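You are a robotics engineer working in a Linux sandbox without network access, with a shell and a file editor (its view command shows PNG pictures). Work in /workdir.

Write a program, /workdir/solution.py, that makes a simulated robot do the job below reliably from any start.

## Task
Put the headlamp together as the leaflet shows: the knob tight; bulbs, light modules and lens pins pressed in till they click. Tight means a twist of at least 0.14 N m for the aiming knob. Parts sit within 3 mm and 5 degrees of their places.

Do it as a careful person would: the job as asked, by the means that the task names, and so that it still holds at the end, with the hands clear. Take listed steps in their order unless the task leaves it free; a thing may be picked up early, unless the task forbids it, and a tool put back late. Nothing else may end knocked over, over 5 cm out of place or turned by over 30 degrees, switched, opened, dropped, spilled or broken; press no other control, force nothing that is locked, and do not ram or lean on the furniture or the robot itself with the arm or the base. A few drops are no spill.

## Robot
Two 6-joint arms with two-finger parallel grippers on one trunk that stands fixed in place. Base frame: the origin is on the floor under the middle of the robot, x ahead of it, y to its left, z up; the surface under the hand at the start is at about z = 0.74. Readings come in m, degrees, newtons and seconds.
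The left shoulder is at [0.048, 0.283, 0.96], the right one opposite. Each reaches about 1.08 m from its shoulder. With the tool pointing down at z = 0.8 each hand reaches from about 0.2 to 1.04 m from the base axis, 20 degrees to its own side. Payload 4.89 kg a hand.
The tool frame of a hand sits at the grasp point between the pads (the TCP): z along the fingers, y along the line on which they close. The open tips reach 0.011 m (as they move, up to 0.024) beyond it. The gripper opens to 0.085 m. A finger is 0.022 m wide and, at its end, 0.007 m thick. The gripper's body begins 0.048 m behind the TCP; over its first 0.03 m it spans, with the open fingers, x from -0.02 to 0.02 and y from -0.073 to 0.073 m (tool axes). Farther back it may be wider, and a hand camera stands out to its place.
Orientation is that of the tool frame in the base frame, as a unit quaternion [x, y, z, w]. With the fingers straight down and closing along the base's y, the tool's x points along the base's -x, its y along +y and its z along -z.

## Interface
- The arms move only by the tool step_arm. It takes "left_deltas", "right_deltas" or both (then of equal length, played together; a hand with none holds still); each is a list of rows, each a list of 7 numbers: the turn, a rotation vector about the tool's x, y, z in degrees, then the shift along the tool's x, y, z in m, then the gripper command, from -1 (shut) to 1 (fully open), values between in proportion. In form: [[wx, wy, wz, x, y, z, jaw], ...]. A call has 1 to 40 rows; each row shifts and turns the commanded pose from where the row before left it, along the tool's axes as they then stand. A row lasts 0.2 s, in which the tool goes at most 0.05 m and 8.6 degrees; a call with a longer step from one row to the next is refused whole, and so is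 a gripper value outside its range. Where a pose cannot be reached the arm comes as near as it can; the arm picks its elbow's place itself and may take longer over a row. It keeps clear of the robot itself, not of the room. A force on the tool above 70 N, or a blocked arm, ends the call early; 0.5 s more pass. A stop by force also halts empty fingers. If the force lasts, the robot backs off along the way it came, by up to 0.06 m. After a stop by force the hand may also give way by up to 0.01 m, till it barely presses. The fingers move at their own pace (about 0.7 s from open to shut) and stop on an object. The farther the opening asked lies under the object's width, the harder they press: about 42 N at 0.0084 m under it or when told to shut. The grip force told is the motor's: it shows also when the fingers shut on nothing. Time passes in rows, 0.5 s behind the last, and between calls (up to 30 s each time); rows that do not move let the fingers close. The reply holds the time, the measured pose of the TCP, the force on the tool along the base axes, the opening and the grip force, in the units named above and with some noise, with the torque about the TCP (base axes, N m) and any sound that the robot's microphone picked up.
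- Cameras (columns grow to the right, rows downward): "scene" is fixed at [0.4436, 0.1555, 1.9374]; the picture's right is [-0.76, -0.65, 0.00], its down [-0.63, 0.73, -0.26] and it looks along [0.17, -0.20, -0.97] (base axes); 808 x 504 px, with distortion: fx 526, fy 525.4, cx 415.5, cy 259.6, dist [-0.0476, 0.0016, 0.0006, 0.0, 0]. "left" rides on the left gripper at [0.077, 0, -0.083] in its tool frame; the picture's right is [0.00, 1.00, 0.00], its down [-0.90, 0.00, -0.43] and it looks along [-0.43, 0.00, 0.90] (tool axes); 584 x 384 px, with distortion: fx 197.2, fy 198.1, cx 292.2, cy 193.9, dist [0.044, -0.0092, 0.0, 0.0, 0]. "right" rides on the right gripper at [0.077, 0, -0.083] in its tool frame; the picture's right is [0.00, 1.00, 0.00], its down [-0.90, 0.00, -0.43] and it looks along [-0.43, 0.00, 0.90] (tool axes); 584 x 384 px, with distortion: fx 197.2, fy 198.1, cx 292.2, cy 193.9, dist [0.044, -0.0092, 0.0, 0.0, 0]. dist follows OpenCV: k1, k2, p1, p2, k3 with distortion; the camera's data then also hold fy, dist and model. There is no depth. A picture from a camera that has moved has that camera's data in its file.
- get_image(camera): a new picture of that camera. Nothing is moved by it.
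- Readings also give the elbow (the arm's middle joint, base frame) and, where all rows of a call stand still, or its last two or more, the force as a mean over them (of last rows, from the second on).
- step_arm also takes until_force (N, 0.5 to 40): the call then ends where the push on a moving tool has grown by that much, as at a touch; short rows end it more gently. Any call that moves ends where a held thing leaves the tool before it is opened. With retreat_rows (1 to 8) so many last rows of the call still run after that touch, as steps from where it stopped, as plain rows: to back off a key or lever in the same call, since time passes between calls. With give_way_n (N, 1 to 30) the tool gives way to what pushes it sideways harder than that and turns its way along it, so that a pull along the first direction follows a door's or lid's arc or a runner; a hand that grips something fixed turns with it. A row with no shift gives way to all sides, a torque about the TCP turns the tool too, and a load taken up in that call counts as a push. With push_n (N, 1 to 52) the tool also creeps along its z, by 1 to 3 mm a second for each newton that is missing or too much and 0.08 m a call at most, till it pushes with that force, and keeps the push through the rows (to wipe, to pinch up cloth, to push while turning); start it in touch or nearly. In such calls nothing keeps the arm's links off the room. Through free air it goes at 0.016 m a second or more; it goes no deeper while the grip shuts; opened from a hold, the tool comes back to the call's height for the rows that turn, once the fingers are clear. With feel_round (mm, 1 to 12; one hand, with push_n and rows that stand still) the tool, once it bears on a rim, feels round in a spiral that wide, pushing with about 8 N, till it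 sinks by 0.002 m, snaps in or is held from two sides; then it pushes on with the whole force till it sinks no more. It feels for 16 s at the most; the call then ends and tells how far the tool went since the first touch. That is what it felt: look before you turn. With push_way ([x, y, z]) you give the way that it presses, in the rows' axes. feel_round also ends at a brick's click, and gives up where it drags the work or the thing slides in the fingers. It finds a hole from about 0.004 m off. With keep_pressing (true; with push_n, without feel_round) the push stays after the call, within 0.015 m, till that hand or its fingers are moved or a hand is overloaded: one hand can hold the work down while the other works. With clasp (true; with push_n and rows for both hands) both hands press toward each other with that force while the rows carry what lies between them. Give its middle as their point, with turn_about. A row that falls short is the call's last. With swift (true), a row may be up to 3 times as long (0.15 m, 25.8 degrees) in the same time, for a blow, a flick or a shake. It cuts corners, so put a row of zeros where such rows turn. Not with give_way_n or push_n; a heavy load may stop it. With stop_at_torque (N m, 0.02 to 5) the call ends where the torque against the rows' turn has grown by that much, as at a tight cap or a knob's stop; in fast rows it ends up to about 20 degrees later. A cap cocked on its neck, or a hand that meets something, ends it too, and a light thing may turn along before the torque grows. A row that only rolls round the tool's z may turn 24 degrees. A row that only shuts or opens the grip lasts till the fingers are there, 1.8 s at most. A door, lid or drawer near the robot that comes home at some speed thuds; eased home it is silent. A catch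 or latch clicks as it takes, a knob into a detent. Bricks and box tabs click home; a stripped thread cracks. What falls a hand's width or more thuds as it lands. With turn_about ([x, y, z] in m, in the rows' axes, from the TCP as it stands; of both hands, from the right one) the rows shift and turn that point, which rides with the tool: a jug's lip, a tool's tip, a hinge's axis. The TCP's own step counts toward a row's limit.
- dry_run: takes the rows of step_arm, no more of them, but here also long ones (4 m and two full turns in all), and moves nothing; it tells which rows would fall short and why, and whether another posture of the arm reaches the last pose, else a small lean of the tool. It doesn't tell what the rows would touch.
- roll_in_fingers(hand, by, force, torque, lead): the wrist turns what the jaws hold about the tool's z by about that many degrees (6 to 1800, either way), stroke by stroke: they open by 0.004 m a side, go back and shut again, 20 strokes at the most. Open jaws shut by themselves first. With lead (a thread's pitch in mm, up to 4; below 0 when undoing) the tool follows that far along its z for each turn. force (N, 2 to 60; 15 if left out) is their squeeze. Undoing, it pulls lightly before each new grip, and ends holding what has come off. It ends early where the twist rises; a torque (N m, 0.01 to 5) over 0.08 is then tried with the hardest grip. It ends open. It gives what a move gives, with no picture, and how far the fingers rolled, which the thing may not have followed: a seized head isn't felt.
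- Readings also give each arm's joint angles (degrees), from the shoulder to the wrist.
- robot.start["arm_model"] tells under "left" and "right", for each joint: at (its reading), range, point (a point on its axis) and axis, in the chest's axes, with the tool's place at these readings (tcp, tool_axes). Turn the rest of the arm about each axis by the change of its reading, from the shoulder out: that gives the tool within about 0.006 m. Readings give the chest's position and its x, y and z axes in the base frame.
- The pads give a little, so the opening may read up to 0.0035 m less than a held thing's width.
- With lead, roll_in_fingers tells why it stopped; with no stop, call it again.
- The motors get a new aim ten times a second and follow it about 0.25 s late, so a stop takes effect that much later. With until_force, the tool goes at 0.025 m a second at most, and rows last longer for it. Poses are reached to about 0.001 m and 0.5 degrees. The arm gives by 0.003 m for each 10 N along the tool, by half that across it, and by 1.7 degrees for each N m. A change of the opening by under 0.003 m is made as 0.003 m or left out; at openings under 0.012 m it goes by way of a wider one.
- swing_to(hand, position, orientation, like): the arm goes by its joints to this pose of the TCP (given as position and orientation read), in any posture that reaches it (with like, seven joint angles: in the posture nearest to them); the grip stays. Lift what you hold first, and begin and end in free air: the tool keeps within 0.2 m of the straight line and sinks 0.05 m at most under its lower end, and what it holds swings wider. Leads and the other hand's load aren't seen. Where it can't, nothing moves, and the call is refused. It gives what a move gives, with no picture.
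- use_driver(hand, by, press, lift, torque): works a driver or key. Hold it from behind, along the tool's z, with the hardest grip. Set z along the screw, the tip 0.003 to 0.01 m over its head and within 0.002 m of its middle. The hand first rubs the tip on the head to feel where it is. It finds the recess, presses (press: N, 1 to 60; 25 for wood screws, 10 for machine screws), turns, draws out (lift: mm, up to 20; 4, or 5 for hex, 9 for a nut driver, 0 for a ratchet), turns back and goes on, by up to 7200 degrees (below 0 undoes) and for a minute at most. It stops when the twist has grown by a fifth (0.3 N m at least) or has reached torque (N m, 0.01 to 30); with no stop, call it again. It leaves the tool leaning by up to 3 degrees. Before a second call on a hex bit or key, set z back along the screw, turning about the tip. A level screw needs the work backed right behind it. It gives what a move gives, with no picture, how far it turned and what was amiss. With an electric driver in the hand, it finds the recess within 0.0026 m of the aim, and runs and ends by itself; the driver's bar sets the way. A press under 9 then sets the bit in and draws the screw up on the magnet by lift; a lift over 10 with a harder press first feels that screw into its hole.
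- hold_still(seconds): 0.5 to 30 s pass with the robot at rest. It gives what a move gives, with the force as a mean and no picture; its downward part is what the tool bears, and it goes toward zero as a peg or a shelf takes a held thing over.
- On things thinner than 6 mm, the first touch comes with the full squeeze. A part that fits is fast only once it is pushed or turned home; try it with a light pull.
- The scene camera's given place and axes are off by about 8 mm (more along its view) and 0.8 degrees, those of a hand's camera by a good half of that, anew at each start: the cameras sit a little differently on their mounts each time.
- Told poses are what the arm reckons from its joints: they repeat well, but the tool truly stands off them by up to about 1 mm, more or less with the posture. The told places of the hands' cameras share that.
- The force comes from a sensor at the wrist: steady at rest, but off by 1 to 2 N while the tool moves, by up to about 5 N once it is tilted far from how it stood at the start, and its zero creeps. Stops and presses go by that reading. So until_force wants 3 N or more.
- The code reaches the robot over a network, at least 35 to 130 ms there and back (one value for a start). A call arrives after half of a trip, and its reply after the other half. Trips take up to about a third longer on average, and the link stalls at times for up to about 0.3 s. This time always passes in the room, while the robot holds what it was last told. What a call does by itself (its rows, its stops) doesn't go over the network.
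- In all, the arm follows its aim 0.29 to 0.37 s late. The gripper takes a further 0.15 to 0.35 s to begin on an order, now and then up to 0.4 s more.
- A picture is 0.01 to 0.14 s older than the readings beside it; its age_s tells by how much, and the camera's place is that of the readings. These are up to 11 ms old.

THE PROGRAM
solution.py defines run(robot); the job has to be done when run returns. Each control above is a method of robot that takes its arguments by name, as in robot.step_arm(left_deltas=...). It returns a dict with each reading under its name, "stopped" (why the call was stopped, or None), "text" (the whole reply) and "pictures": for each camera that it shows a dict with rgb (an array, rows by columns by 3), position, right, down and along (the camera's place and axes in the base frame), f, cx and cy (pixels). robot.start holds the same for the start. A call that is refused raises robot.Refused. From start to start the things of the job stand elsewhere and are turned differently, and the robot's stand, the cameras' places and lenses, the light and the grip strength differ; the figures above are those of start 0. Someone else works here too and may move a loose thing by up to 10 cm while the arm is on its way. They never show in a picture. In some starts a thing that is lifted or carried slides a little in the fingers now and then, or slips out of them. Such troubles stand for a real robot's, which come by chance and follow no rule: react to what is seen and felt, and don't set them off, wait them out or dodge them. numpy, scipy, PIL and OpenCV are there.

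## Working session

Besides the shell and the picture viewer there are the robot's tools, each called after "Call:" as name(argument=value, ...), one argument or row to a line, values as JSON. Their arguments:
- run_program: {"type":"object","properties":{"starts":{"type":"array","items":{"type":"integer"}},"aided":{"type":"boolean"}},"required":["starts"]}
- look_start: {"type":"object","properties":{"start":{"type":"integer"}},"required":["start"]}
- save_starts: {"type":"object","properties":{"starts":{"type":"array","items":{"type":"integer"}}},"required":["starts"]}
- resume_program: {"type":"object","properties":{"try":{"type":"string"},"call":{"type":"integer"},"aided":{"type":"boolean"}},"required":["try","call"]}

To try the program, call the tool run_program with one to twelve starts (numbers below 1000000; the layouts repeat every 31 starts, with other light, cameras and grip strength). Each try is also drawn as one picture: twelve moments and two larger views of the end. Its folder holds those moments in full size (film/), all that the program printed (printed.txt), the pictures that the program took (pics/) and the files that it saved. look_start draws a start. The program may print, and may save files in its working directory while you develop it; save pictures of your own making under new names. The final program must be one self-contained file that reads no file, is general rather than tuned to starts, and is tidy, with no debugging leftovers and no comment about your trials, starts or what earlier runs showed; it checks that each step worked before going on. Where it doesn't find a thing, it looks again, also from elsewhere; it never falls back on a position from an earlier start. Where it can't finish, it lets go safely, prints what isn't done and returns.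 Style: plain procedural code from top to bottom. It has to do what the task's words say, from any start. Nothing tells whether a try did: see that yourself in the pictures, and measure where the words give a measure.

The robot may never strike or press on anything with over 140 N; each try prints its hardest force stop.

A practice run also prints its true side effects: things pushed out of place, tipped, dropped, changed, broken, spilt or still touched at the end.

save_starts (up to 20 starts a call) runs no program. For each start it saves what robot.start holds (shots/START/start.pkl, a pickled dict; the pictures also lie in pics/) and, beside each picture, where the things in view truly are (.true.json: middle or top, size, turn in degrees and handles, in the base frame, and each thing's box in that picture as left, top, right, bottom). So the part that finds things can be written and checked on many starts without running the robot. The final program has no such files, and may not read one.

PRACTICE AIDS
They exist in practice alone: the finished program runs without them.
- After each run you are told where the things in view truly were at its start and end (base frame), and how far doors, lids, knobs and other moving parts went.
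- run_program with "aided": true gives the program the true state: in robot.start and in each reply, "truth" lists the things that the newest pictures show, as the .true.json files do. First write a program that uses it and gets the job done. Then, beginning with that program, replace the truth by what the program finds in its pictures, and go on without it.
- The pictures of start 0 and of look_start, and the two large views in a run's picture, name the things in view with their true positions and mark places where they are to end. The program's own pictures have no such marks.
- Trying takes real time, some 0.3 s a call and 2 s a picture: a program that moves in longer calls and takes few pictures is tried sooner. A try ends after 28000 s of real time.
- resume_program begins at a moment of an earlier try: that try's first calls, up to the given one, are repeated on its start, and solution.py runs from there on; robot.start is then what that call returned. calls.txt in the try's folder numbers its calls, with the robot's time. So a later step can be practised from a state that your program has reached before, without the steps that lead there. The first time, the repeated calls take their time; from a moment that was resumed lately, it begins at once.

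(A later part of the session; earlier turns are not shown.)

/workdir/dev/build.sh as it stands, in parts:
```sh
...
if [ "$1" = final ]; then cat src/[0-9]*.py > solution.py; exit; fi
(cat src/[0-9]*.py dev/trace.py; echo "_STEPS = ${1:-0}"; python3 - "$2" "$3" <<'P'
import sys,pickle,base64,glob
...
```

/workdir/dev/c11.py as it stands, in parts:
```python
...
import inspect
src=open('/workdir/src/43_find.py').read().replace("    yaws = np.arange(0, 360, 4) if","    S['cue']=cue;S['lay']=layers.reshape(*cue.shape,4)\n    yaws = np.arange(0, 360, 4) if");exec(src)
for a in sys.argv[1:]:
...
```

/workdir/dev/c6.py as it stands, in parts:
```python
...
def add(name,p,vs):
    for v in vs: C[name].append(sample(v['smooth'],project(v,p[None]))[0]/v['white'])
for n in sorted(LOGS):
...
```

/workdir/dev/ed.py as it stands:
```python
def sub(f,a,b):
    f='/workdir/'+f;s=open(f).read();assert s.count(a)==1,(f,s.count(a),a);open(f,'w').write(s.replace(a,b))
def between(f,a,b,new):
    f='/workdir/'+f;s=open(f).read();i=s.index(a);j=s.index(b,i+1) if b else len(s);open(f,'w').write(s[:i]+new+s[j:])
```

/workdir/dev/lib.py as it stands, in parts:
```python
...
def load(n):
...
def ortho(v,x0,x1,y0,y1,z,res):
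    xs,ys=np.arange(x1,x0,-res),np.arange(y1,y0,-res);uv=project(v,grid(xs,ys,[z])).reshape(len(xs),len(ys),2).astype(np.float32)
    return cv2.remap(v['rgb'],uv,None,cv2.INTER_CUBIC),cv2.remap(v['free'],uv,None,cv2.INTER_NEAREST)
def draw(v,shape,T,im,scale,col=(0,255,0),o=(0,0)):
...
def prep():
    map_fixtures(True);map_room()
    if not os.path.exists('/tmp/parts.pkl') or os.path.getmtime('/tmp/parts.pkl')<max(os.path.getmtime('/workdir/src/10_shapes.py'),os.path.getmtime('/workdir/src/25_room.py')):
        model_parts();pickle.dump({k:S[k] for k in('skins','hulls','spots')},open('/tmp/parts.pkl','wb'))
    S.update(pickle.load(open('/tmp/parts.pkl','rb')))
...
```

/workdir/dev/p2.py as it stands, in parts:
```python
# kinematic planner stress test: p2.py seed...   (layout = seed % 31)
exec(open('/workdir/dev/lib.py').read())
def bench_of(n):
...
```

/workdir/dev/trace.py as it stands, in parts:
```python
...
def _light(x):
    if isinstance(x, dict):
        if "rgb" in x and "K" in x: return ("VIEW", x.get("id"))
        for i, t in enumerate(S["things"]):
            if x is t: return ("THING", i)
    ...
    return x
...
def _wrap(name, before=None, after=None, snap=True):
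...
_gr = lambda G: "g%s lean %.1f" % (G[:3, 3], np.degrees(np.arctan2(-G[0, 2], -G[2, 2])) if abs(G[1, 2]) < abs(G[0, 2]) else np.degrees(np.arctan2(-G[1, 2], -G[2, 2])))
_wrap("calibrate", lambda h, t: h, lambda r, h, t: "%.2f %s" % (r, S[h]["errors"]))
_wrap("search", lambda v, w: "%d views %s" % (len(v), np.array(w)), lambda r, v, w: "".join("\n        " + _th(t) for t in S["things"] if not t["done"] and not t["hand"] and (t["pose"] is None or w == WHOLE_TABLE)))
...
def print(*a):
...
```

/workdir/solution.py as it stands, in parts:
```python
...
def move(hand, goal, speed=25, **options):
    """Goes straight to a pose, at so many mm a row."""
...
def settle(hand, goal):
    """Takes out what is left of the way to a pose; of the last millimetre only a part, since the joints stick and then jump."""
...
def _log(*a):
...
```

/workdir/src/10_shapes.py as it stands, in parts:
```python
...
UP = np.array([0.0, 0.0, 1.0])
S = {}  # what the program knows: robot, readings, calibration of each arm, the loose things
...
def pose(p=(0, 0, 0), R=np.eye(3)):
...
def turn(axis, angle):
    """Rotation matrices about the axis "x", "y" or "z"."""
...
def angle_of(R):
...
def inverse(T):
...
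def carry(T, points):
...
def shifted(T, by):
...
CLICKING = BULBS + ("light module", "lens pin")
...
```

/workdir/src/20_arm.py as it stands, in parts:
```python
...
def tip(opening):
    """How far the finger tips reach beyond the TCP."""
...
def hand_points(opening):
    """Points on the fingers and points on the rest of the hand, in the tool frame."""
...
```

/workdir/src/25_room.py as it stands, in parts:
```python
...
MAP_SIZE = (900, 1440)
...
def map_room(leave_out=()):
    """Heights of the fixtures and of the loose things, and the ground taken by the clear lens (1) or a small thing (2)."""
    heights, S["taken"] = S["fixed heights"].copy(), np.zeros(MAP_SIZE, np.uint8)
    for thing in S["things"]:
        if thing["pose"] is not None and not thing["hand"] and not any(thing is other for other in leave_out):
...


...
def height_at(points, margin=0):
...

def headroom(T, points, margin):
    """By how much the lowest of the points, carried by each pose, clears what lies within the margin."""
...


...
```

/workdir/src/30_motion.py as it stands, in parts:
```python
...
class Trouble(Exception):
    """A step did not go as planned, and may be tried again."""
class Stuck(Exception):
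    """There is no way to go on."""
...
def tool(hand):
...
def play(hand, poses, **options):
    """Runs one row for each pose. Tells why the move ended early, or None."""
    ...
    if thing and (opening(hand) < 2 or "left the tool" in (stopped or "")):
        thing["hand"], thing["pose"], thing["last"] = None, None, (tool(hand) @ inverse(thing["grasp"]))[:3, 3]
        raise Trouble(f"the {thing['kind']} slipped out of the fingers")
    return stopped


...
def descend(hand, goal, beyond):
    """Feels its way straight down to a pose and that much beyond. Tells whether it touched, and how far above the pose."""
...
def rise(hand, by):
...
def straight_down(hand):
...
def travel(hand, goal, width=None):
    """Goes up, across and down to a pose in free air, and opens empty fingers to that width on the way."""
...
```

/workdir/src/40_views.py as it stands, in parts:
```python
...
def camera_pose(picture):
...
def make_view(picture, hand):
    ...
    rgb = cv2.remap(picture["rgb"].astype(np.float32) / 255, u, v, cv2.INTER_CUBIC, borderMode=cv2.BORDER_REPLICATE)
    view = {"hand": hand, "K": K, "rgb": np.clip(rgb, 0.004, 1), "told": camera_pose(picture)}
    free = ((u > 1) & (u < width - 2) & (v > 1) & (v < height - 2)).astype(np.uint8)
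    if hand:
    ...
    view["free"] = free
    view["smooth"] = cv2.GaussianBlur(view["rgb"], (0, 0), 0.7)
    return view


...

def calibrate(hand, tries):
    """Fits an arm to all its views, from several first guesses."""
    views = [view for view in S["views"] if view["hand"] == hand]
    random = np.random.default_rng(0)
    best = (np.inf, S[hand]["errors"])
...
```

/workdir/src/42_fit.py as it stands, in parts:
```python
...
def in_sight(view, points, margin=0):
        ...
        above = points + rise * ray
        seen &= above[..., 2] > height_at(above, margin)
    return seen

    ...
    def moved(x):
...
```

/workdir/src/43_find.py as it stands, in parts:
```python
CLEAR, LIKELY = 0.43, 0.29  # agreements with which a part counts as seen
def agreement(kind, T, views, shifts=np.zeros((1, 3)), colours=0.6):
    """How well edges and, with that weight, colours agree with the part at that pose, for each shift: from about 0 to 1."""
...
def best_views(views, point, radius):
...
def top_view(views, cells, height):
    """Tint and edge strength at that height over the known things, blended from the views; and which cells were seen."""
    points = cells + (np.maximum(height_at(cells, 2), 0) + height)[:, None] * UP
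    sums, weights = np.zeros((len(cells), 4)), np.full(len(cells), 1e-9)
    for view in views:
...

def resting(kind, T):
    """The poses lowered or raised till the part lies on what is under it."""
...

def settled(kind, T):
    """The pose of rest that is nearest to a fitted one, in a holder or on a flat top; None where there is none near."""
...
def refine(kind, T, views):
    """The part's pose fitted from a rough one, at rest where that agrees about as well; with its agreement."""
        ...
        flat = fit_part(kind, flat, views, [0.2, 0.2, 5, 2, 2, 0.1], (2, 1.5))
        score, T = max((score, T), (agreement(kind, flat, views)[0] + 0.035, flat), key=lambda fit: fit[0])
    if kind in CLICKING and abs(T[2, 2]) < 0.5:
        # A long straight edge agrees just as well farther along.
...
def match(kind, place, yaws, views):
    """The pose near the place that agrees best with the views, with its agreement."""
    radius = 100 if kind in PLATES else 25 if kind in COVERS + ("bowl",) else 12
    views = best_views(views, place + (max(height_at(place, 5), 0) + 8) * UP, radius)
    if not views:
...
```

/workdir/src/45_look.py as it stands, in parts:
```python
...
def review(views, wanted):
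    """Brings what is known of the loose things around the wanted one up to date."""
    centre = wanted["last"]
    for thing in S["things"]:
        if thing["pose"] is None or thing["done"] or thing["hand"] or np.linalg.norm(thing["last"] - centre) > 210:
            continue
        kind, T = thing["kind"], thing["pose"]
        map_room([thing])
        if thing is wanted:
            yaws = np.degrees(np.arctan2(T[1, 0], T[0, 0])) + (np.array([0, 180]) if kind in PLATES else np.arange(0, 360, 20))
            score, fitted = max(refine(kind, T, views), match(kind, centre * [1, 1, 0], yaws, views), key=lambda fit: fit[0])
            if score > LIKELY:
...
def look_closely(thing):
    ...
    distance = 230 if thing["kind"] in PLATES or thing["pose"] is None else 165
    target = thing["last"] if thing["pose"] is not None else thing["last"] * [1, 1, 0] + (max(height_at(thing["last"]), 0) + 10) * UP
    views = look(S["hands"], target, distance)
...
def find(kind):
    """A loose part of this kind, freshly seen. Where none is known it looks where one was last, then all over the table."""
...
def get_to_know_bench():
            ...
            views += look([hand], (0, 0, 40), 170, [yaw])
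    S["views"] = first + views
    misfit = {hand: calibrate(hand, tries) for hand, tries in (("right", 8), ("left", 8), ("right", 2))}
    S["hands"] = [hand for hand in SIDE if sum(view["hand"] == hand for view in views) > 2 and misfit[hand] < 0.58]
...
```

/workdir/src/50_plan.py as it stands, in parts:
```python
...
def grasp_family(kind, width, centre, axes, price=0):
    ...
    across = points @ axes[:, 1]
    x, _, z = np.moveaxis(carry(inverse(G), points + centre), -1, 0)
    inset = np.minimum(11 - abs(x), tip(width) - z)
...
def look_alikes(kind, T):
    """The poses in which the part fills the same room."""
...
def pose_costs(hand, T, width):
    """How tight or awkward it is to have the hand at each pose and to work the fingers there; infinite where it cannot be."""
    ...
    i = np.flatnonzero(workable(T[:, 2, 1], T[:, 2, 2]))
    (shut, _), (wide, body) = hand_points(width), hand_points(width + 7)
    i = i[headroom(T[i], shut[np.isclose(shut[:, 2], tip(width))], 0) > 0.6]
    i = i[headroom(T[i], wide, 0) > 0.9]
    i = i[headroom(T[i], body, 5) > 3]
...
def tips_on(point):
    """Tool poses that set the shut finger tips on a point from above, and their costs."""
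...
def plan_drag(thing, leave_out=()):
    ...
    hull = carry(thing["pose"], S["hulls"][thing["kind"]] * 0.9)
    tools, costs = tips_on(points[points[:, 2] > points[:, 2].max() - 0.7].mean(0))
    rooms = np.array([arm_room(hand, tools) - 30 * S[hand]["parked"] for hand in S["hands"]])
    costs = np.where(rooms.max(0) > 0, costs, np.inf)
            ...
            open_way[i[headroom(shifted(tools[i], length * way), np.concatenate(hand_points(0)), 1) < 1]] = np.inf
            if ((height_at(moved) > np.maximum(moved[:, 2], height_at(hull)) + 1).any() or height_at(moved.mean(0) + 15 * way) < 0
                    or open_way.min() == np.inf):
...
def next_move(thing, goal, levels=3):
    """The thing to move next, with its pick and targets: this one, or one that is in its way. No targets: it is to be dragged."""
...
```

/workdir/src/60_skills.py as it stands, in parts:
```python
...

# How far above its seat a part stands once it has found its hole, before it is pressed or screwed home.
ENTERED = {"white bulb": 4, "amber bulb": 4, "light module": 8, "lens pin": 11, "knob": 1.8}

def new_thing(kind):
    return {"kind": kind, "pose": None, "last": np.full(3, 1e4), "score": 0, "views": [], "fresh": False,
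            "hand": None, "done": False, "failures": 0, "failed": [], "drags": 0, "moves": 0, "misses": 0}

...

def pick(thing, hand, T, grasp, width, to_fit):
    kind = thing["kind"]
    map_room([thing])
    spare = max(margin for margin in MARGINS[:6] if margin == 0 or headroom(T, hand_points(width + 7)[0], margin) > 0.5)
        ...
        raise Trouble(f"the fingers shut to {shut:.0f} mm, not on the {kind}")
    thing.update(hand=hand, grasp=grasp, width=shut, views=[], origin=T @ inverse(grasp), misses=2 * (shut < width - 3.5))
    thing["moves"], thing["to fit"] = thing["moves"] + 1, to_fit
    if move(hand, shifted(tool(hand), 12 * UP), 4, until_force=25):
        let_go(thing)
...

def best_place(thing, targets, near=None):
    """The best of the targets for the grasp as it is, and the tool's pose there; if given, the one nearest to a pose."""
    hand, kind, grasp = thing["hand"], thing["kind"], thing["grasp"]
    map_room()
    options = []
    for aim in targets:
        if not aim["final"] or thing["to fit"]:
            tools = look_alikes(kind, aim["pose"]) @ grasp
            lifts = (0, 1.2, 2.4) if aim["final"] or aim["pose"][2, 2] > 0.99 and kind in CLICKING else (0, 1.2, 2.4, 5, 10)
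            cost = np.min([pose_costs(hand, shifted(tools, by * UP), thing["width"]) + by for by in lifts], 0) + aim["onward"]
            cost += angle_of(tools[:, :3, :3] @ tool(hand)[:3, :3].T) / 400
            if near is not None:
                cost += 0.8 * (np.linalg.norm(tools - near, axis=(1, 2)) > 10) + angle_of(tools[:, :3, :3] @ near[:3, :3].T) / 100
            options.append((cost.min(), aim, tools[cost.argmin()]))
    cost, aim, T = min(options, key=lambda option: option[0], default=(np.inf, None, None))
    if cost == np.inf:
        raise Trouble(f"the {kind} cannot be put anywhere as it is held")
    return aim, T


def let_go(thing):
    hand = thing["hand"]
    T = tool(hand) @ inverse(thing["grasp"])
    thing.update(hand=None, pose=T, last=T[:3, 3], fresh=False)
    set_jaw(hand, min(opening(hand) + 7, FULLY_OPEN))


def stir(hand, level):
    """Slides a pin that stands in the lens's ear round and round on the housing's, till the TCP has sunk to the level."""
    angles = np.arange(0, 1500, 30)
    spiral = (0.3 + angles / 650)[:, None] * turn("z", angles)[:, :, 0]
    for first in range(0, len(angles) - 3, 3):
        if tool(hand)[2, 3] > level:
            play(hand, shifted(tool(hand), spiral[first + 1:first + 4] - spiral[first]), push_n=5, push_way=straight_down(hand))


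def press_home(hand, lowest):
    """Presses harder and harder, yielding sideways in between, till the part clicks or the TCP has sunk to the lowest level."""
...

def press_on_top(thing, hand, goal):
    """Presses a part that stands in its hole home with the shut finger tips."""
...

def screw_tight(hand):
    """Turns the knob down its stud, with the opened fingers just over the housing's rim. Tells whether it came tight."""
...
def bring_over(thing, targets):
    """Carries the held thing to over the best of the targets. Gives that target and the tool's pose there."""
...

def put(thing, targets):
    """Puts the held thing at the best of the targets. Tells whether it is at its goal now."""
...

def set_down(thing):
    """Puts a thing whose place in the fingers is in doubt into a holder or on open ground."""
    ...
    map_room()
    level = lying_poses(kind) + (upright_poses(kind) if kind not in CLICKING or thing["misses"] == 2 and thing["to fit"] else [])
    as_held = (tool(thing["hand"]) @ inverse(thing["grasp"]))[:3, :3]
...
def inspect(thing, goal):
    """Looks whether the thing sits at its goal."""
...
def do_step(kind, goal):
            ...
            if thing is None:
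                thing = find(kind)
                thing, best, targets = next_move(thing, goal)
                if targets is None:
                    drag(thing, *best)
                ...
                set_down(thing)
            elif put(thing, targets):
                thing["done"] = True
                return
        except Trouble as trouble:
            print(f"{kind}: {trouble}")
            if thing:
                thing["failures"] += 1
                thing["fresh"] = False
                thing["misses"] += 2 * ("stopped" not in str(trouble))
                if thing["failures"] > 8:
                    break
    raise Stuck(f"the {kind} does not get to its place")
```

```bash
cd /workdir; cat > /tmp/e1.py <<'E'
exec(open('/workdir/dev/ed.py').read())
# memory
sub('src/40_views.py','''    view = {"hand": hand, "K": K, "rgb": np.clip(rgb, 0.004, 1), "told": camera_pose(picture)}
''','''    view = {"hand": hand, "K": K, "smooth": cv2.GaussianBlur(np.clip(rgb, 0.004, 1), (0, 0), 0.7), "told": camera_pose(picture)}
''')
sub('src/40_views.py','''    view["smooth"] = cv2.GaussianBlur(view["rgb"], (0, 0), 0.7)
''','')
sub('src/40_views.py','''def calibrate(hand, tries):
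    """Fits an arm to all its views, from several first guesses."""
    views = [view for view in S["views"] if view["hand"] == hand]
''','''def calibrate(hand, views, tries):
    """Fits an arm to all its views, from several first guesses."""
    views = [view for view in views if view["hand"] == hand]
''')
sub('src/45_look.py','''    S["views"] = first + views
    misfit = {hand: calibrate(hand, tries) for''','''    misfit = {hand: calibrate(hand, first + views, tries) for''')
sub('src/50_plan.py','''carry(inverse(G), points + centre), -1, 0)''','''carry(inverse(G).astype(np.float32), (points + centre).astype(np.float32)), -1, 0)''')
sub('src/25_room.py','''    heights, S["taken"] = S["fixed heights"].copy(), np.zeros(MAP_SIZE, np.uint8)
''','''    S["heights"] = None
    heights, S["taken"] = S["fixed heights"].copy(), np.zeros(MAP_SIZE, np.uint8)
''') if 0 else None
sub('dev/trace.py','if "rgb" in x and "K" in x:','if "smooth" in x and "K" in x:')
sub('dev/trace.py','''_wrap("calibrate", lambda h, t: h, lambda r, h, t: "%.2f %s" % (r, S[h]["errors"]))''','''_wrap("calibrate", lambda h, v, t: h, lambda r, h, v, t: "%.2f %s" % (r, S[h]["errors"]))''')
s=open('dev/lib.py').read().replace("v['rgb']","v['smooth']");open('dev/lib.py','w').write(s)
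# overhang of the ears
sub('src/25_room.py','''def headroom(T, points, margin):''','''def under_ear(points):
    """Whether the points lie in the open room under one of the housing's ears."""
    return (abs(abs(points[..., 0]) - 78) < 17) & (abs(abs(points[..., 1]) - 70) < 15) & (points[..., 2] < 44)


def headroom(T, points, margin):''')
sub('src/42_fit.py','''        seen &= above[..., 2] > height_at(above, margin)
''','''        seen &= (above[..., 2] > height_at(above, margin)) | under_ear(above)
''')
between('src/43_find.py','def resting(kind, T):','def settled(','''def ground_at(points, margin=0):
    """The height of what a thing would lie on at these points: under the housing's ears, not on them."""
    return np.where(under_ear(points * [1, 1, 0]), 8 * (abs(points[..., 0]) < 70), np.maximum(height_at(points, margin), 0))


def resting(kind, T):
    """The poses lowered or raised till the part lies on what is under it."""
    hull = S["hulls"][kind] @ np.swapaxes(T[..., :3, :3], -1, -2)
    return shifted(T, ((ground_at(T[..., None, :3, 3] + hull * 0.8) - hull[..., 2]).max(-1) - T[..., 2, 3])[..., None] * UP)


''')
sub('src/43_find.py','''    points = cells + (np.maximum(height_at(cells, 2), 0) + height)[:, None] * UP
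''','''    points = cells + (ground_at(cells, 2) + height)[:, None] * UP
''')
sub('src/43_find.py','''    views = best_views(views, place + (max(height_at(place, 5), 0) + 8) * UP, radius)''','''    views = best_views(views, place + (ground_at(place, 5) + 8) * UP, radius)''')
sub('src/45_look.py','''(max(height_at(thing["last"]), 0) + 10) * UP''','''(ground_at(thing["last"]) + 10) * UP''')
# flat rest on level ground
sub('src/43_find.py','''        score, T = max((score, T), (agreement(kind, flat, views)[0] + 0.035, flat), key=lambda fit: fit[0])
''','''        at_rest, level = agreement(kind, flat, views)[0] + 0.035, np.ptp(ground_at(carry(flat, S["hulls"][kind]))) < 1
        score, T = max(score, at_rest), flat if at_rest + 0.08 * level > score else T
''')
# grasp feasibility
sub('src/50_plan.py','''    (shut, _), (wide, body) = hand_points(width), hand_points(width + 7)
    i = i[headroom(T[i], shut[np.isclose(shut[:, 2], tip(width))], 0) > 0.6]
''','''    tight = width - 3 * (width > 50)
    (shut, _), (wide, body) = hand_points(tight), hand_points(width + 7)
    i = i[headroom(T[i], shut[np.isclose(shut[:, 2], tip(tight))], 0) > 0.6]
''')
sub('src/60_skills.py','''    thing.update(hand=hand, grasp=grasp, width=shut, views=[], origin=T @ inverse(grasp), misses=2 * (shut < width - 3.5))
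    thing["moves"], thing["to fit"] = thing["moves"] + 1, to_fit
''','''    thing.update(hand=hand, grasp=grasp, width=shut, views=[], origin=T @ inverse(grasp), misses=2 * (shut < width - 3.5))
    thing.update(moves=thing["moves"] + 1, to_fit=to_fit, planned=(planned, width if shut > width - 3.5 else shut))
''')
sub('src/60_skills.py','''def pick(thing, hand, T, grasp, width, to_fit):
    kind = thing["kind"]
''','''def pick(thing, hand, T, grasp, width, to_fit):
    kind, planned = thing["kind"], grasp
''')
between('src/60_skills.py','def best_place(','def let_go','''def best_place(thing, targets, near=None):
    """The best of the targets for the grasp as it is, and the tool's pose there; if given, the one nearest to a pose."""
    hand, kind, grasp = thing["hand"], thing["kind"], thing["grasp"]
    planned, width = thing["planned"]
    about_as_planned = np.linalg.norm((grasp - planned)[:3, 3]) < 4 and angle_of(grasp[:3, :3] @ planned[:3, :3].T) < 6
    map_room()
    options = []
    for aim in targets:
        if not aim["final"] or thing["to_fit"]:
            alike = look_alikes(kind, aim["pose"])
            tools = alike @ grasp
            lifts = (0, 1.2, 2.4) if aim["final"] or aim["pose"][2, 2] > 0.99 and kind in CLICKING else (0, 1.2, 2.4, 5, 10)
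            costs = [pose_costs(hand, shifted(tools, by * UP), width) + by for by in lifts]
            cost = np.min(costs + [pose_costs(hand, alike @ planned, width) + 4] * int(about_as_planned), 0) + aim["onward"]
            cost += angle_of(tools[:, :3, :3] @ tool(hand)[:3, :3].T) / 400
            if near is not None:
                cost += 0.8 * (np.linalg.norm(tools - near, axis=(1, 2)) > 10) + angle_of(tools[:, :3, :3] @ near[:3, :3].T) / 100
            options.append((cost.min(), aim, tools[cost.argmin()]))
    cost, aim, T = min(options, key=lambda option: option[0], default=(np.inf, None, None))
    if cost == np.inf:
        raise Trouble(f"the {kind} cannot be put anywhere as it is held")
    return aim, T


''')
sub('src/60_skills.py','thing["to fit"] else','thing["to_fit"] else')
# drag by the highest point under free sky
sub('src/50_plan.py','''    tools, costs = tips_on(points[points[:, 2] > points[:, 2].max() - 0.7].mean(0))
''','''    level = points[:, 2] - 100 * (height_at(points, 3) > points[:, 2])
    tools, costs = tips_on(points[level > level.max() - 0.7].mean(0))
''')
sub('src/50_plan.py','''            if ((height_at(moved) > np.maximum(moved[:, 2], height_at(hull)) + 1).any() or''','''            if ((ground_at(moved) > np.maximum(moved[:, 2], ground_at(hull)) + 1).any() or''')
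E
python3 /tmp/e1.py; grep -n "to fit\|S\[\"views\"\]\|S\['views'\]\|calibrate(" src/*.py dev/p2.py dev/lib.py dev/rep.py | cut -c1-140; cat dev/p2.py | head -70
```

```text
src/40_views.py:153:def calibrate(hand, views, tries):
src/45_look.py:123:    misfit = {hand: calibrate(hand, first + views, tries) for hand, tries in (("right", 8), ("left", 8), ("right", 2))}
dev/p2.py:55:                o.update(hand=best[1],grasp=best[3],width=best[4],moves=o['moves']+1);o['to fit']=best[5]
dev/lib.py:7:    S.clear();S['reply']=dict(start);S['things']=[];S['views']=[]
dev/lib.py:38:    V0,V=load(n);c=pickle.load(open('/workdir/dev/cal.pkl','rb'))[n];S.update(c);S['views']=[v for v in V0+V if v['hand']];ret
dev/lib.py:52:    p=np.array(p,float);vs=[v for v in (V or S['views']) if in_sight(v,p[None]+[0,0,8])[0]]
# kinematic planner stress test: p2.py seed...   (layout = seed % 31)
exec(open('/workdir/dev/lib.py').read())
def bench_of(n):
    f='/workdir/dev/bench%d.pkl'%n
    if not os.path.exists(f):
        V=init(pickle.load(open('/workdir/shots/%d/start.pkl'%n,'rb')));find_bench(V);pickle.dump(S['bench'],open(f,'wb'))
    return pickle.load(open(f,'rb'))
def fits(kind,T):
    P=carry(T,S['hulls'][kind]);h=height_at(P);low=P[:,2].min()
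    return np.ptp(h)<.6 and h.max()<20 and h.min()>=0 and abs(low-h.max())<1
def layout(seed):
    n=seed%31;rng=np.random.default_rng(seed);B=bench_of(n);G=S.get('grasps')
    init(pickle.load(open('/workdir/shots/%d/start.pkl'%n,'rb')));S['bench']=S['left']['bench']=S['right']['bench']=B
    prep()
    if G: S['grasps']=G
    else: model_grasps()
    S['mistakes']=[];S['hands']=['right'] if n in(9,19) else list(SIDE);S['clicked']=False
    S['things']=[new_thing('leaflet')|{'pose':pose([270,-40,136],turn('y',-60.5)),'done':True}]
    tr=[(NAMES.get(t[0],t[0]),)+t[1:] for t in truth_bench(n)]
    tr.sort(key=lambda t:t[0] not in PLATES)
    tr+=[(k,None,0,t) for k,t in(('knob',rng.choice([0,90,180])),('lens pin',rng.choice([90,76,90,180])),('lens pin',rng.choice([90,76])))]
    for kind,p,yaw,tilt in tr:
        map_room()
        if kind in PLATES:
            T=pose(p,turn('z',yaw+90));T=resting(kind,T) if tilt<2 else shifted(T,2*UP)
            if kind=='mask' and np.linalg.norm(p[:2]-[-175,0])<15: T=pose([-175,0,16.5])
            if kind=='clear lens' and np.linalg.norm(p[:2]-[0,-325])<15: T=pose([0,-325,30.5])
        else:
            R=min(RESTS[kind],key=lambda R:abs(np.degrees(np.arccos(R[2,2]))-(180-tilt if kind in BULBS and tilt>100 else tilt)))
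            for k in range(4000):
                q=p+rng.normal(size=3)*(k/25+seed//31*3) if p is not None else rng.uniform([-260,-480,0],[190,450,1])
                T=resting(kind,pose(q,turn('z',rng.uniform(0,360))@R))
                if fits(kind,T): break
        S['things'].append(new_thing(kind)|{'pose':T,'last':T[:3,3],'fresh':True})
def look_closely(t): t['fresh']=True
def goto(hand,T,w):
    map_room()
    if route(hand,tool(hand),T,w,load_points(hand),14) is None: raise Trouble('NO ROUTE to %s'%T[:3,3])
    fake(hand,S[hand]['bench']@T,w)
def desc(t): return '%s %s t%d y%d'%(t['kind'],t['pose'][:3,3].round(),np.degrees(np.arccos(np.clip(t['pose'][2,2],-1,1))),np.degrees(np.arctan2(t['pose'][1,2],t['pose'][0,2])))
def sim(seed):
    layout(seed);t00=time.time();moves=0
    for k,(kind,goal) in enumerate(STEPS):
        th=[t for t in S['things'] if t['kind']==kind and not t['done']][0];t0=time.time()
        for it in range(9):
            o=th
            try:
                pickle.dump(({k:S[k] for k in('bench','left','right','hands')},[{k:v for k,v in t.items() if 'stamp' not in k} for t in S['things']],[t is th for t in S['things']].index(True),goal),open('/tmp/state%d.pkl'%os.getpid(),'wb'))
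                map_room()
                if min(viewpoint(h,th['last'],230 if kind in PLATES else 165,[0],[])[0] for h in S['hands'])==np.inf: print(seed,'NO VIEW',desc(th))
                o,best,targets=next_move(th,pose(goal));moves+=1
                if targets is None:
                    print(seed,'DRAG',desc(o),best[0],best[2].round());o.update(pose=shifted(o['pose'],best[2]),last=o['last']+best[2],drags=o['drags']+1);continue
                goto(best[1],shifted(best[2],42*UP),best[4]+7)
                o.update(hand=best[1],grasp=best[3],width=best[4],moves=o['moves']+1);o['to fit']=best[5]
                aim,T=best_place(o,targets)
                goto(best[1],shifted(T,max(lift_needed(T,best[4],load_points(best[1]),0),20)*UP),best[4])
            except Trouble as e:
                print(seed,'TROUBLE',e,desc(th));o['hand']=None;os.system('cp /tmp/state%d.pkl /tmp/trouble_%d_%d.pkl'%(os.getpid(),seed,k));break
            G=best[3]
            if best[0]>12.5 or (best[5] and G[2,2]>-.95) or o is not th:
                print(seed,'' if o is th else 'BLOCK',desc(o),'cost %.1f'%best[0],best[1],'w%d'%best[4],'lean %d'%np.degrees(np.arccos(-G[2,2])),'tilt %d'%np.degrees(np.arccos(-best[2][2,2])),'->','FINAL' if aim['final'] else aim['pose'][:3,3].round(),'' if o is th else 'for '+desc(th))
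            o.update(hand=None,pose=aim['pose'],last=aim['pose'][:3,3])
            if aim['final']: break
        else: print(seed,'LOOP',desc(th));os.system('cp /tmp/state%d.pkl /tmp/trouble_%d_%d.pkl'%(os.getpid(),seed,k))
        th.update(pose=pose(goal),last=np.array(goal,float),done=True)
    print(seed,'moves',moves,'%.0fs'%(time.time()-t00),flush=True)
def trouble(seed,k):
    layout(seed);s,th,i,goal=pickle.load(open('/tmp/trouble_%d_%d.pkl'%(seed,k),'rb'));S.update(s);S['things']=th;map_room();return th[i],pose(goal)
def showmap(c=None,half=150):
```

```bash
cd /workdir; cat > /tmp/e2.py <<'E'
exec(open('/workdir/dev/ed.py').read())
sub('dev/p2.py',"o['to fit']=best[5]","o['to_fit']=best[5];o['planned']=(best[3],best[4])")
sub('src/30_motion.py','''        thing["hand"], thing["pose"], thing["last"] = None, None, (tool(hand) @ inverse(thing["grasp"]))[:3, 3]
''','''        T = tool(hand) @ inverse(thing["grasp"])
        thing.update(hand=None, pose=None, last=T[:3, 3], dropped=T)
''')
sub('src/60_skills.py','''"drags": 0, "moves": 0, "misses": 0}''','''"drags": 0, "moves": 0, "misses": 0, "dropped": None}''')
sub('src/45_look.py','''    centre = wanted["last"]
    for thing in S["things"]:
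''','''    centre = wanted["last"]
    if wanted["pose"] is None and wanted["dropped"] is not None:
        map_room()
        falls = -np.arange(0, 50, 2)[:, None] * UP
        T = shifted(wanted["dropped"], falls[agreement(wanted["kind"], wanted["dropped"], views, falls).argmax()])
        score, T = refine(wanted["kind"], T, views)
        wanted.update(pose=T if score > CLEAR else None, dropped=None)
    for thing in S["things"]:
''')
sub('src/45_look.py','''max(refine(kind, T, views), match(kind, centre * [1, 1, 0], yaws, views), key''','''max(refine(kind, T, views), match(kind, T[:3, 3] * [1, 1, 0], yaws, views), key''')
between('src/60_skills.py','# How far above its seat','def new_thing','''# How far above its seat a part stands at most once it has found its hole, before it is pressed or screwed home.
ENTERED = {"white bulb": 7, "amber bulb": 7, "light module": 8, "lens pin": 11, "knob": 1.8, "bowl": 4, "clear lens": 4.5,
           "mask": 2.6, "amber cover": 2.6, "projector lens": 2.6}


''')
between('src/60_skills.py','def stir(','def press_home','''def stir(hand, level):
    """Slides a pin that stands in the lens's ear round and round on the housing's, till the TCP has sunk to the level."""
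    for push, first, last in ((3, 0.6, 3), (4, 2, 4.5)):
        if tool(hand)[2, 3] > level:
            spiral = np.linspace(first, last, 36)[:, None] * turn("z", np.arange(36) * 40)[:, :, 0]
            play(hand, shifted(tool(hand), np.r_[spiral, np.zeros((4, 3))]), push_n=push, push_way=straight_down(hand))


''')
between('src/60_skills.py','def put(','def set_down','''def insert(thing, T, final):
    """Lowers the held thing into its seat, feeling for it where it meets a rim. Tells whether it went in."""
    hand, kind = thing["hand"], thing["kind"]
    entered, through_lens = ENTERED[kind] if final else 6, final and kind == "lens pin"
    touched, high = descend(hand, T, 4)
    if (18 if through_lens else entered) < high < 26:
        felt = play(hand, np.array([tool(hand)] * 2), push_n=6, push_way=straight_down(hand), feel_round=3 + thing["misses"])
        # What it felt counts for more than the level, since the thing may have slid in the fingers.
        entered += 3.5 * ("sank" in (felt or "") and not through_lens)
    if through_lens and tool(hand)[2, 3] < T[2, 3] + 18:
        stir(hand, T[2, 3] + entered)
        entered = 18
    inside = touched and tool(hand)[2, 3] < T[2, 3] + entered
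    if inside and final and kind in CLICKING:
        press_home(hand, T[2, 3] - 3)
        inside = tool(hand)[2, 3] < T[2, 3] + ENTERED[kind] - 1
    return inside or S["clicked"]


def put(thing, targets):
    """Puts the held thing at the best of the targets. Tells whether it is at its goal now."""
    hand, kind = thing["hand"], thing["kind"]
    aim, T = bring_over(thing, targets)
    goal, S["clicked"] = aim["pose"], False
    seat = aim["final"] or (kind in CLICKING and goal[2, 2] > 0.99)
    if not (insert(thing, T, aim["final"]) if seat else descend(hand, T, 14)[1] < 18):
        high = tool(hand)[2, 3] - T[2, 3]
        thing["misses"] += 1
        aim["onward"] += 1.5
        rise(hand, max(25 - high, 5))
        raise Trouble(f"the {kind} stopped {high:.1f} mm over its place")
    let_go(thing)
    thing.update(pose=goal, last=goal[:3, 3], fresh=seat and not aim["final"])
    tight = aim["final"] and (kind != "knob" or screw_tight(hand))
    rise(hand, 45)
    return tight and seated(thing, shifted(goal, -7 * UP * (kind == "knob")))


def seated(thing, goal):
    """Whether a thing that was let go in its seat is home; one that should have clicked is first pressed from above."""
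    if thing["kind"] in CLICKING and not S["clicked"]:
        press_on_top(thing, goal)
    return (thing["kind"] in CLICKING and S["clicked"]) or inspect(thing, goal)


''')
between('src/60_skills.py','def press_on_top','def screw_tight','''def press_on_top(thing, goal):
    """Presses a part that stands in its hole home with the shut finger tips."""
    map_room([thing])
    tools, cost = tips_on(goal[:3, 3] + S["hulls"][thing["kind"]][:, 2].max() * UP)
    costs = np.array([pose_costs(hand, tools, 0) + cost + S[hand]["parked"] for hand in S["hands"]])
    if costs.min() < np.inf:
        hand, T = S["hands"][costs.min(1).argmin()], tools[costs.min(0).argmin()]
        travel(hand, shifted(T, 28 * UP), 0)
        descend(hand, T, 2)
        press_home(hand, T[2, 3] - 3)
        rise(hand, 30)


''')
sub('src/60_skills.py','''                thing = find(kind)
                thing, best, targets = next_move(thing, goal)
''','''                thing, S["clicked"] = find(kind), False
                off = thing["last"] - goal[:3, 3]
                if kind != "knob" and np.hypot(*off[:2]) < 2.5 and off[2] < ENTERED[kind] and seated(thing, goal):
                    break
                thing, best, targets = next_move(thing, goal)
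''')
between('src/60_skills.py','''            elif put(thing, targets):''',None,'''            elif put(thing, targets):
                break
        except Trouble as trouble:
            print(f"{kind}: {trouble}")
            if thing:
                thing["failures"] += 1
                thing["fresh"] = False
                thing["misses"] += 2 * ("stopped" not in str(trouble))
                if thing["failures"] > 8:
                    raise Stuck(f"the {thing['kind']} has failed too often")
    else:
        raise Stuck(f"the {kind} does not get to its place")
    thing.update(pose=goal, last=goal[:3, 3], done=True)


''')
E
python3 /tmp/e2.py; python3 - <<'E'
import pickle
for n in (3,5,6,9,14,22):
    print(n,pickle.load(open('/workdir/shots/%d/start.pkl'%n,'rb'))['left_position'])
E
```

```text
3 [0.5426, 0.1405, 1.1036]
5 [0.522, 0.4062, 1.0044]
6 [0.4665, 0.3828, 1.0876]
9 [0.5591, -0.0367, 1.0181]
14 [0.5426, 0.1385, 1.094]
22 [0.5253, 0.1964, 1.0464]
```

```bash
cd /workdir; cat > dev/xpin.py <<'E'

_XP = [False]
_do = do_step
def do_step(kind, goal):
    if _XP[0] and kind not in ("mask", "clear lens", "lens pin"): return
    return _do(kind, goal)
_ins = insert
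_rng = np.random.default_rng(1)
_cnt = [0]
def _spiral(hand, push, a, b, down=0):
    sp = np.linspace(a, b, 36)[:, None] * turn("z", np.arange(36) * 40)[:, :, 0]
    o = dict(push_n=push, push_way=straight_down(hand)) if push else {}
    play(hand, shifted(tool(hand), np.r_[sp, np.zeros((4, 3))] - down * UP), **o)
def _peck(hand, T):
    P = tool(hand)
    for k in range(6):
        Q = shifted(P, turn("z", 137 * k)[:, 0] * (0.7 + 0.12 * k))
        play(hand, np.array([shifted(tool(hand), 1.8 * UP), shifted(Q, 1.8 * UP)]))
        play(hand, shifted(tool(hand), -np.arange(1, 6.1, 1.25)[:, None] * UP), until_force=4.5)
        if tool(hand)[2, 3] < P[2, 3] - 2: break
    _log("XP pecks", k + 1)
_ST = {"A": lambda h, T: _spiral(h, 3, .6, 3), "B": lambda h, T: _spiral(h, 4, 2, 4.5), "C": lambda h, T: _spiral(h, 2, .6, 2.5),
       "D": lambda h, T: _spiral(h, 0, .3, 2.5, .9), "E": _peck, "F": lambda h, T: _spiral(h, 8, 2, 6)}
def insert(thing, T, final):
    hand = thing["hand"]
    if _XP[0] and final and thing["kind"] == "lens pin" and not thing.get("xp"):
        thing["xp"] = 1
        for trial in range(8):
            off = np.r_[_rng.normal(size=2) * .5, 0]
            move(hand, shifted(T, off + 26 * UP), 12); settle(hand, shifted(T, off + 26 * UP))
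            touched, high = descend(hand, shifted(T, off), -8.5)
            if high > 18: play(hand, np.array([tool(hand)] * 2), push_n=6, push_way=straight_down(hand), feel_round=3)
            p0 = (tool(hand) - T)[:3, 3]
            name = "-"
            if 11 < p0[2] < 18:
                name = "ABCDEF"[_cnt[0] % 6]; _cnt[0] += 1
                _ST[name](hand, T)
                p1 = (tool(hand) - T)[:3, 3]
                play(hand, np.array([tool(hand)] * 5), push_n=7, push_way=straight_down(hand))
            else: p1 = p0
            _log("XP", name, "first %.1f" % high, p0, p1, (tool(hand) - T)[:3, 3], np.array(S["reply"][hand + "_contact_force"]), "clicked" * S["clicked"])
            if S["clicked"]: return True
            move(hand, shifted(tool(hand), (T[2, 3] + 26 - tool(hand)[2, 3]) * UP), 5)
        settle(hand, shifted(T, 26 * UP))
    return _ins(thing, T, final)
_run2 = run
def run(robot):
    _XP[0] = any(abs(np.array(robot.start["left_position"]) - p).max() < .001 for p in ([0.522, 0.4062, 1.0044], [0.4665, 0.3828, 1.0876], [0.5426, 0.1385, 1.094]))
    _run2(robot)
E
bash dev/build.sh; cat dev/xpin.py >> solution.py; python3 -c "import solution"; OMP_NUM_THREADS=1 timeout 300 /usr/bin/time -f %MkB python3 dev/p2.py 3 2>&1 | tail -8
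```

```text
built
timeout: failed to run command ‘/usr/bin/time’: No such file or directory
```

```bash
cd /workdir; echo 'import resource;print(resource.getrusage(0).ru_maxrss//1024,"MB")' > /tmp/mem.py; OMP_NUM_THREADS=1 timeout 300 python3 -c "
import sys;sys.argv=['p2','3'];__name__='__main__'
exec(open('dev/p2.py').read());exec(open('/tmp/mem.py').read())" 2>&1 | tail -8
```

```text
80 MB
```

```bash
cd /workdir; tail -8 dev/p2.py | cut -c1-200; OMP_NUM_THREADS=1 timeout 500 python3 dev/p2.py 3 24 2>&1 | tail -12
```

```text
def showmap(c=None,half=150):
    map_room();h=S['heights'][0];im=cv2.applyColorMap(np.clip(h*2.5+30,0,255).astype(np.uint8),cv2.COLORMAP_TURBO)
    if c is not None:
        i,j=(np.array(c[:2])-MAP_CORNER).astype(int);im=cv2.resize(im[max(i-half,0):i+half,max(j-half,0):j+half],None,fx=2,fy=2,interpolation=0)
    else: im=cv2.resize(im[80:700,80:-80],None,fx=.75,fy=.75)
    return im[::-1,::-1]
if __name__=='__main__' and sys.argv[0].endswith('p2.py'):
    for seed in map(int,sys.argv[1:]): sim(seed)
3 DRAG light module [ -43. -142.   15.] t90 y169 left [-37. -15.   0.]
3 DRAG lens pin [-88.  -9.   7.] t76 y-114 left [-28.  11.   0.]
3 moves 37 34s
24  white bulb [-20. 144.   8.] t96 y9 cost 12.7 right w39 lean 90 tilt 7 -> [-170.  315.   26.] 
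24 DRAG lens pin [-87.  26.   8.] t90 y71 left [-21. -21.   0.]
24 moves 38 33s
```

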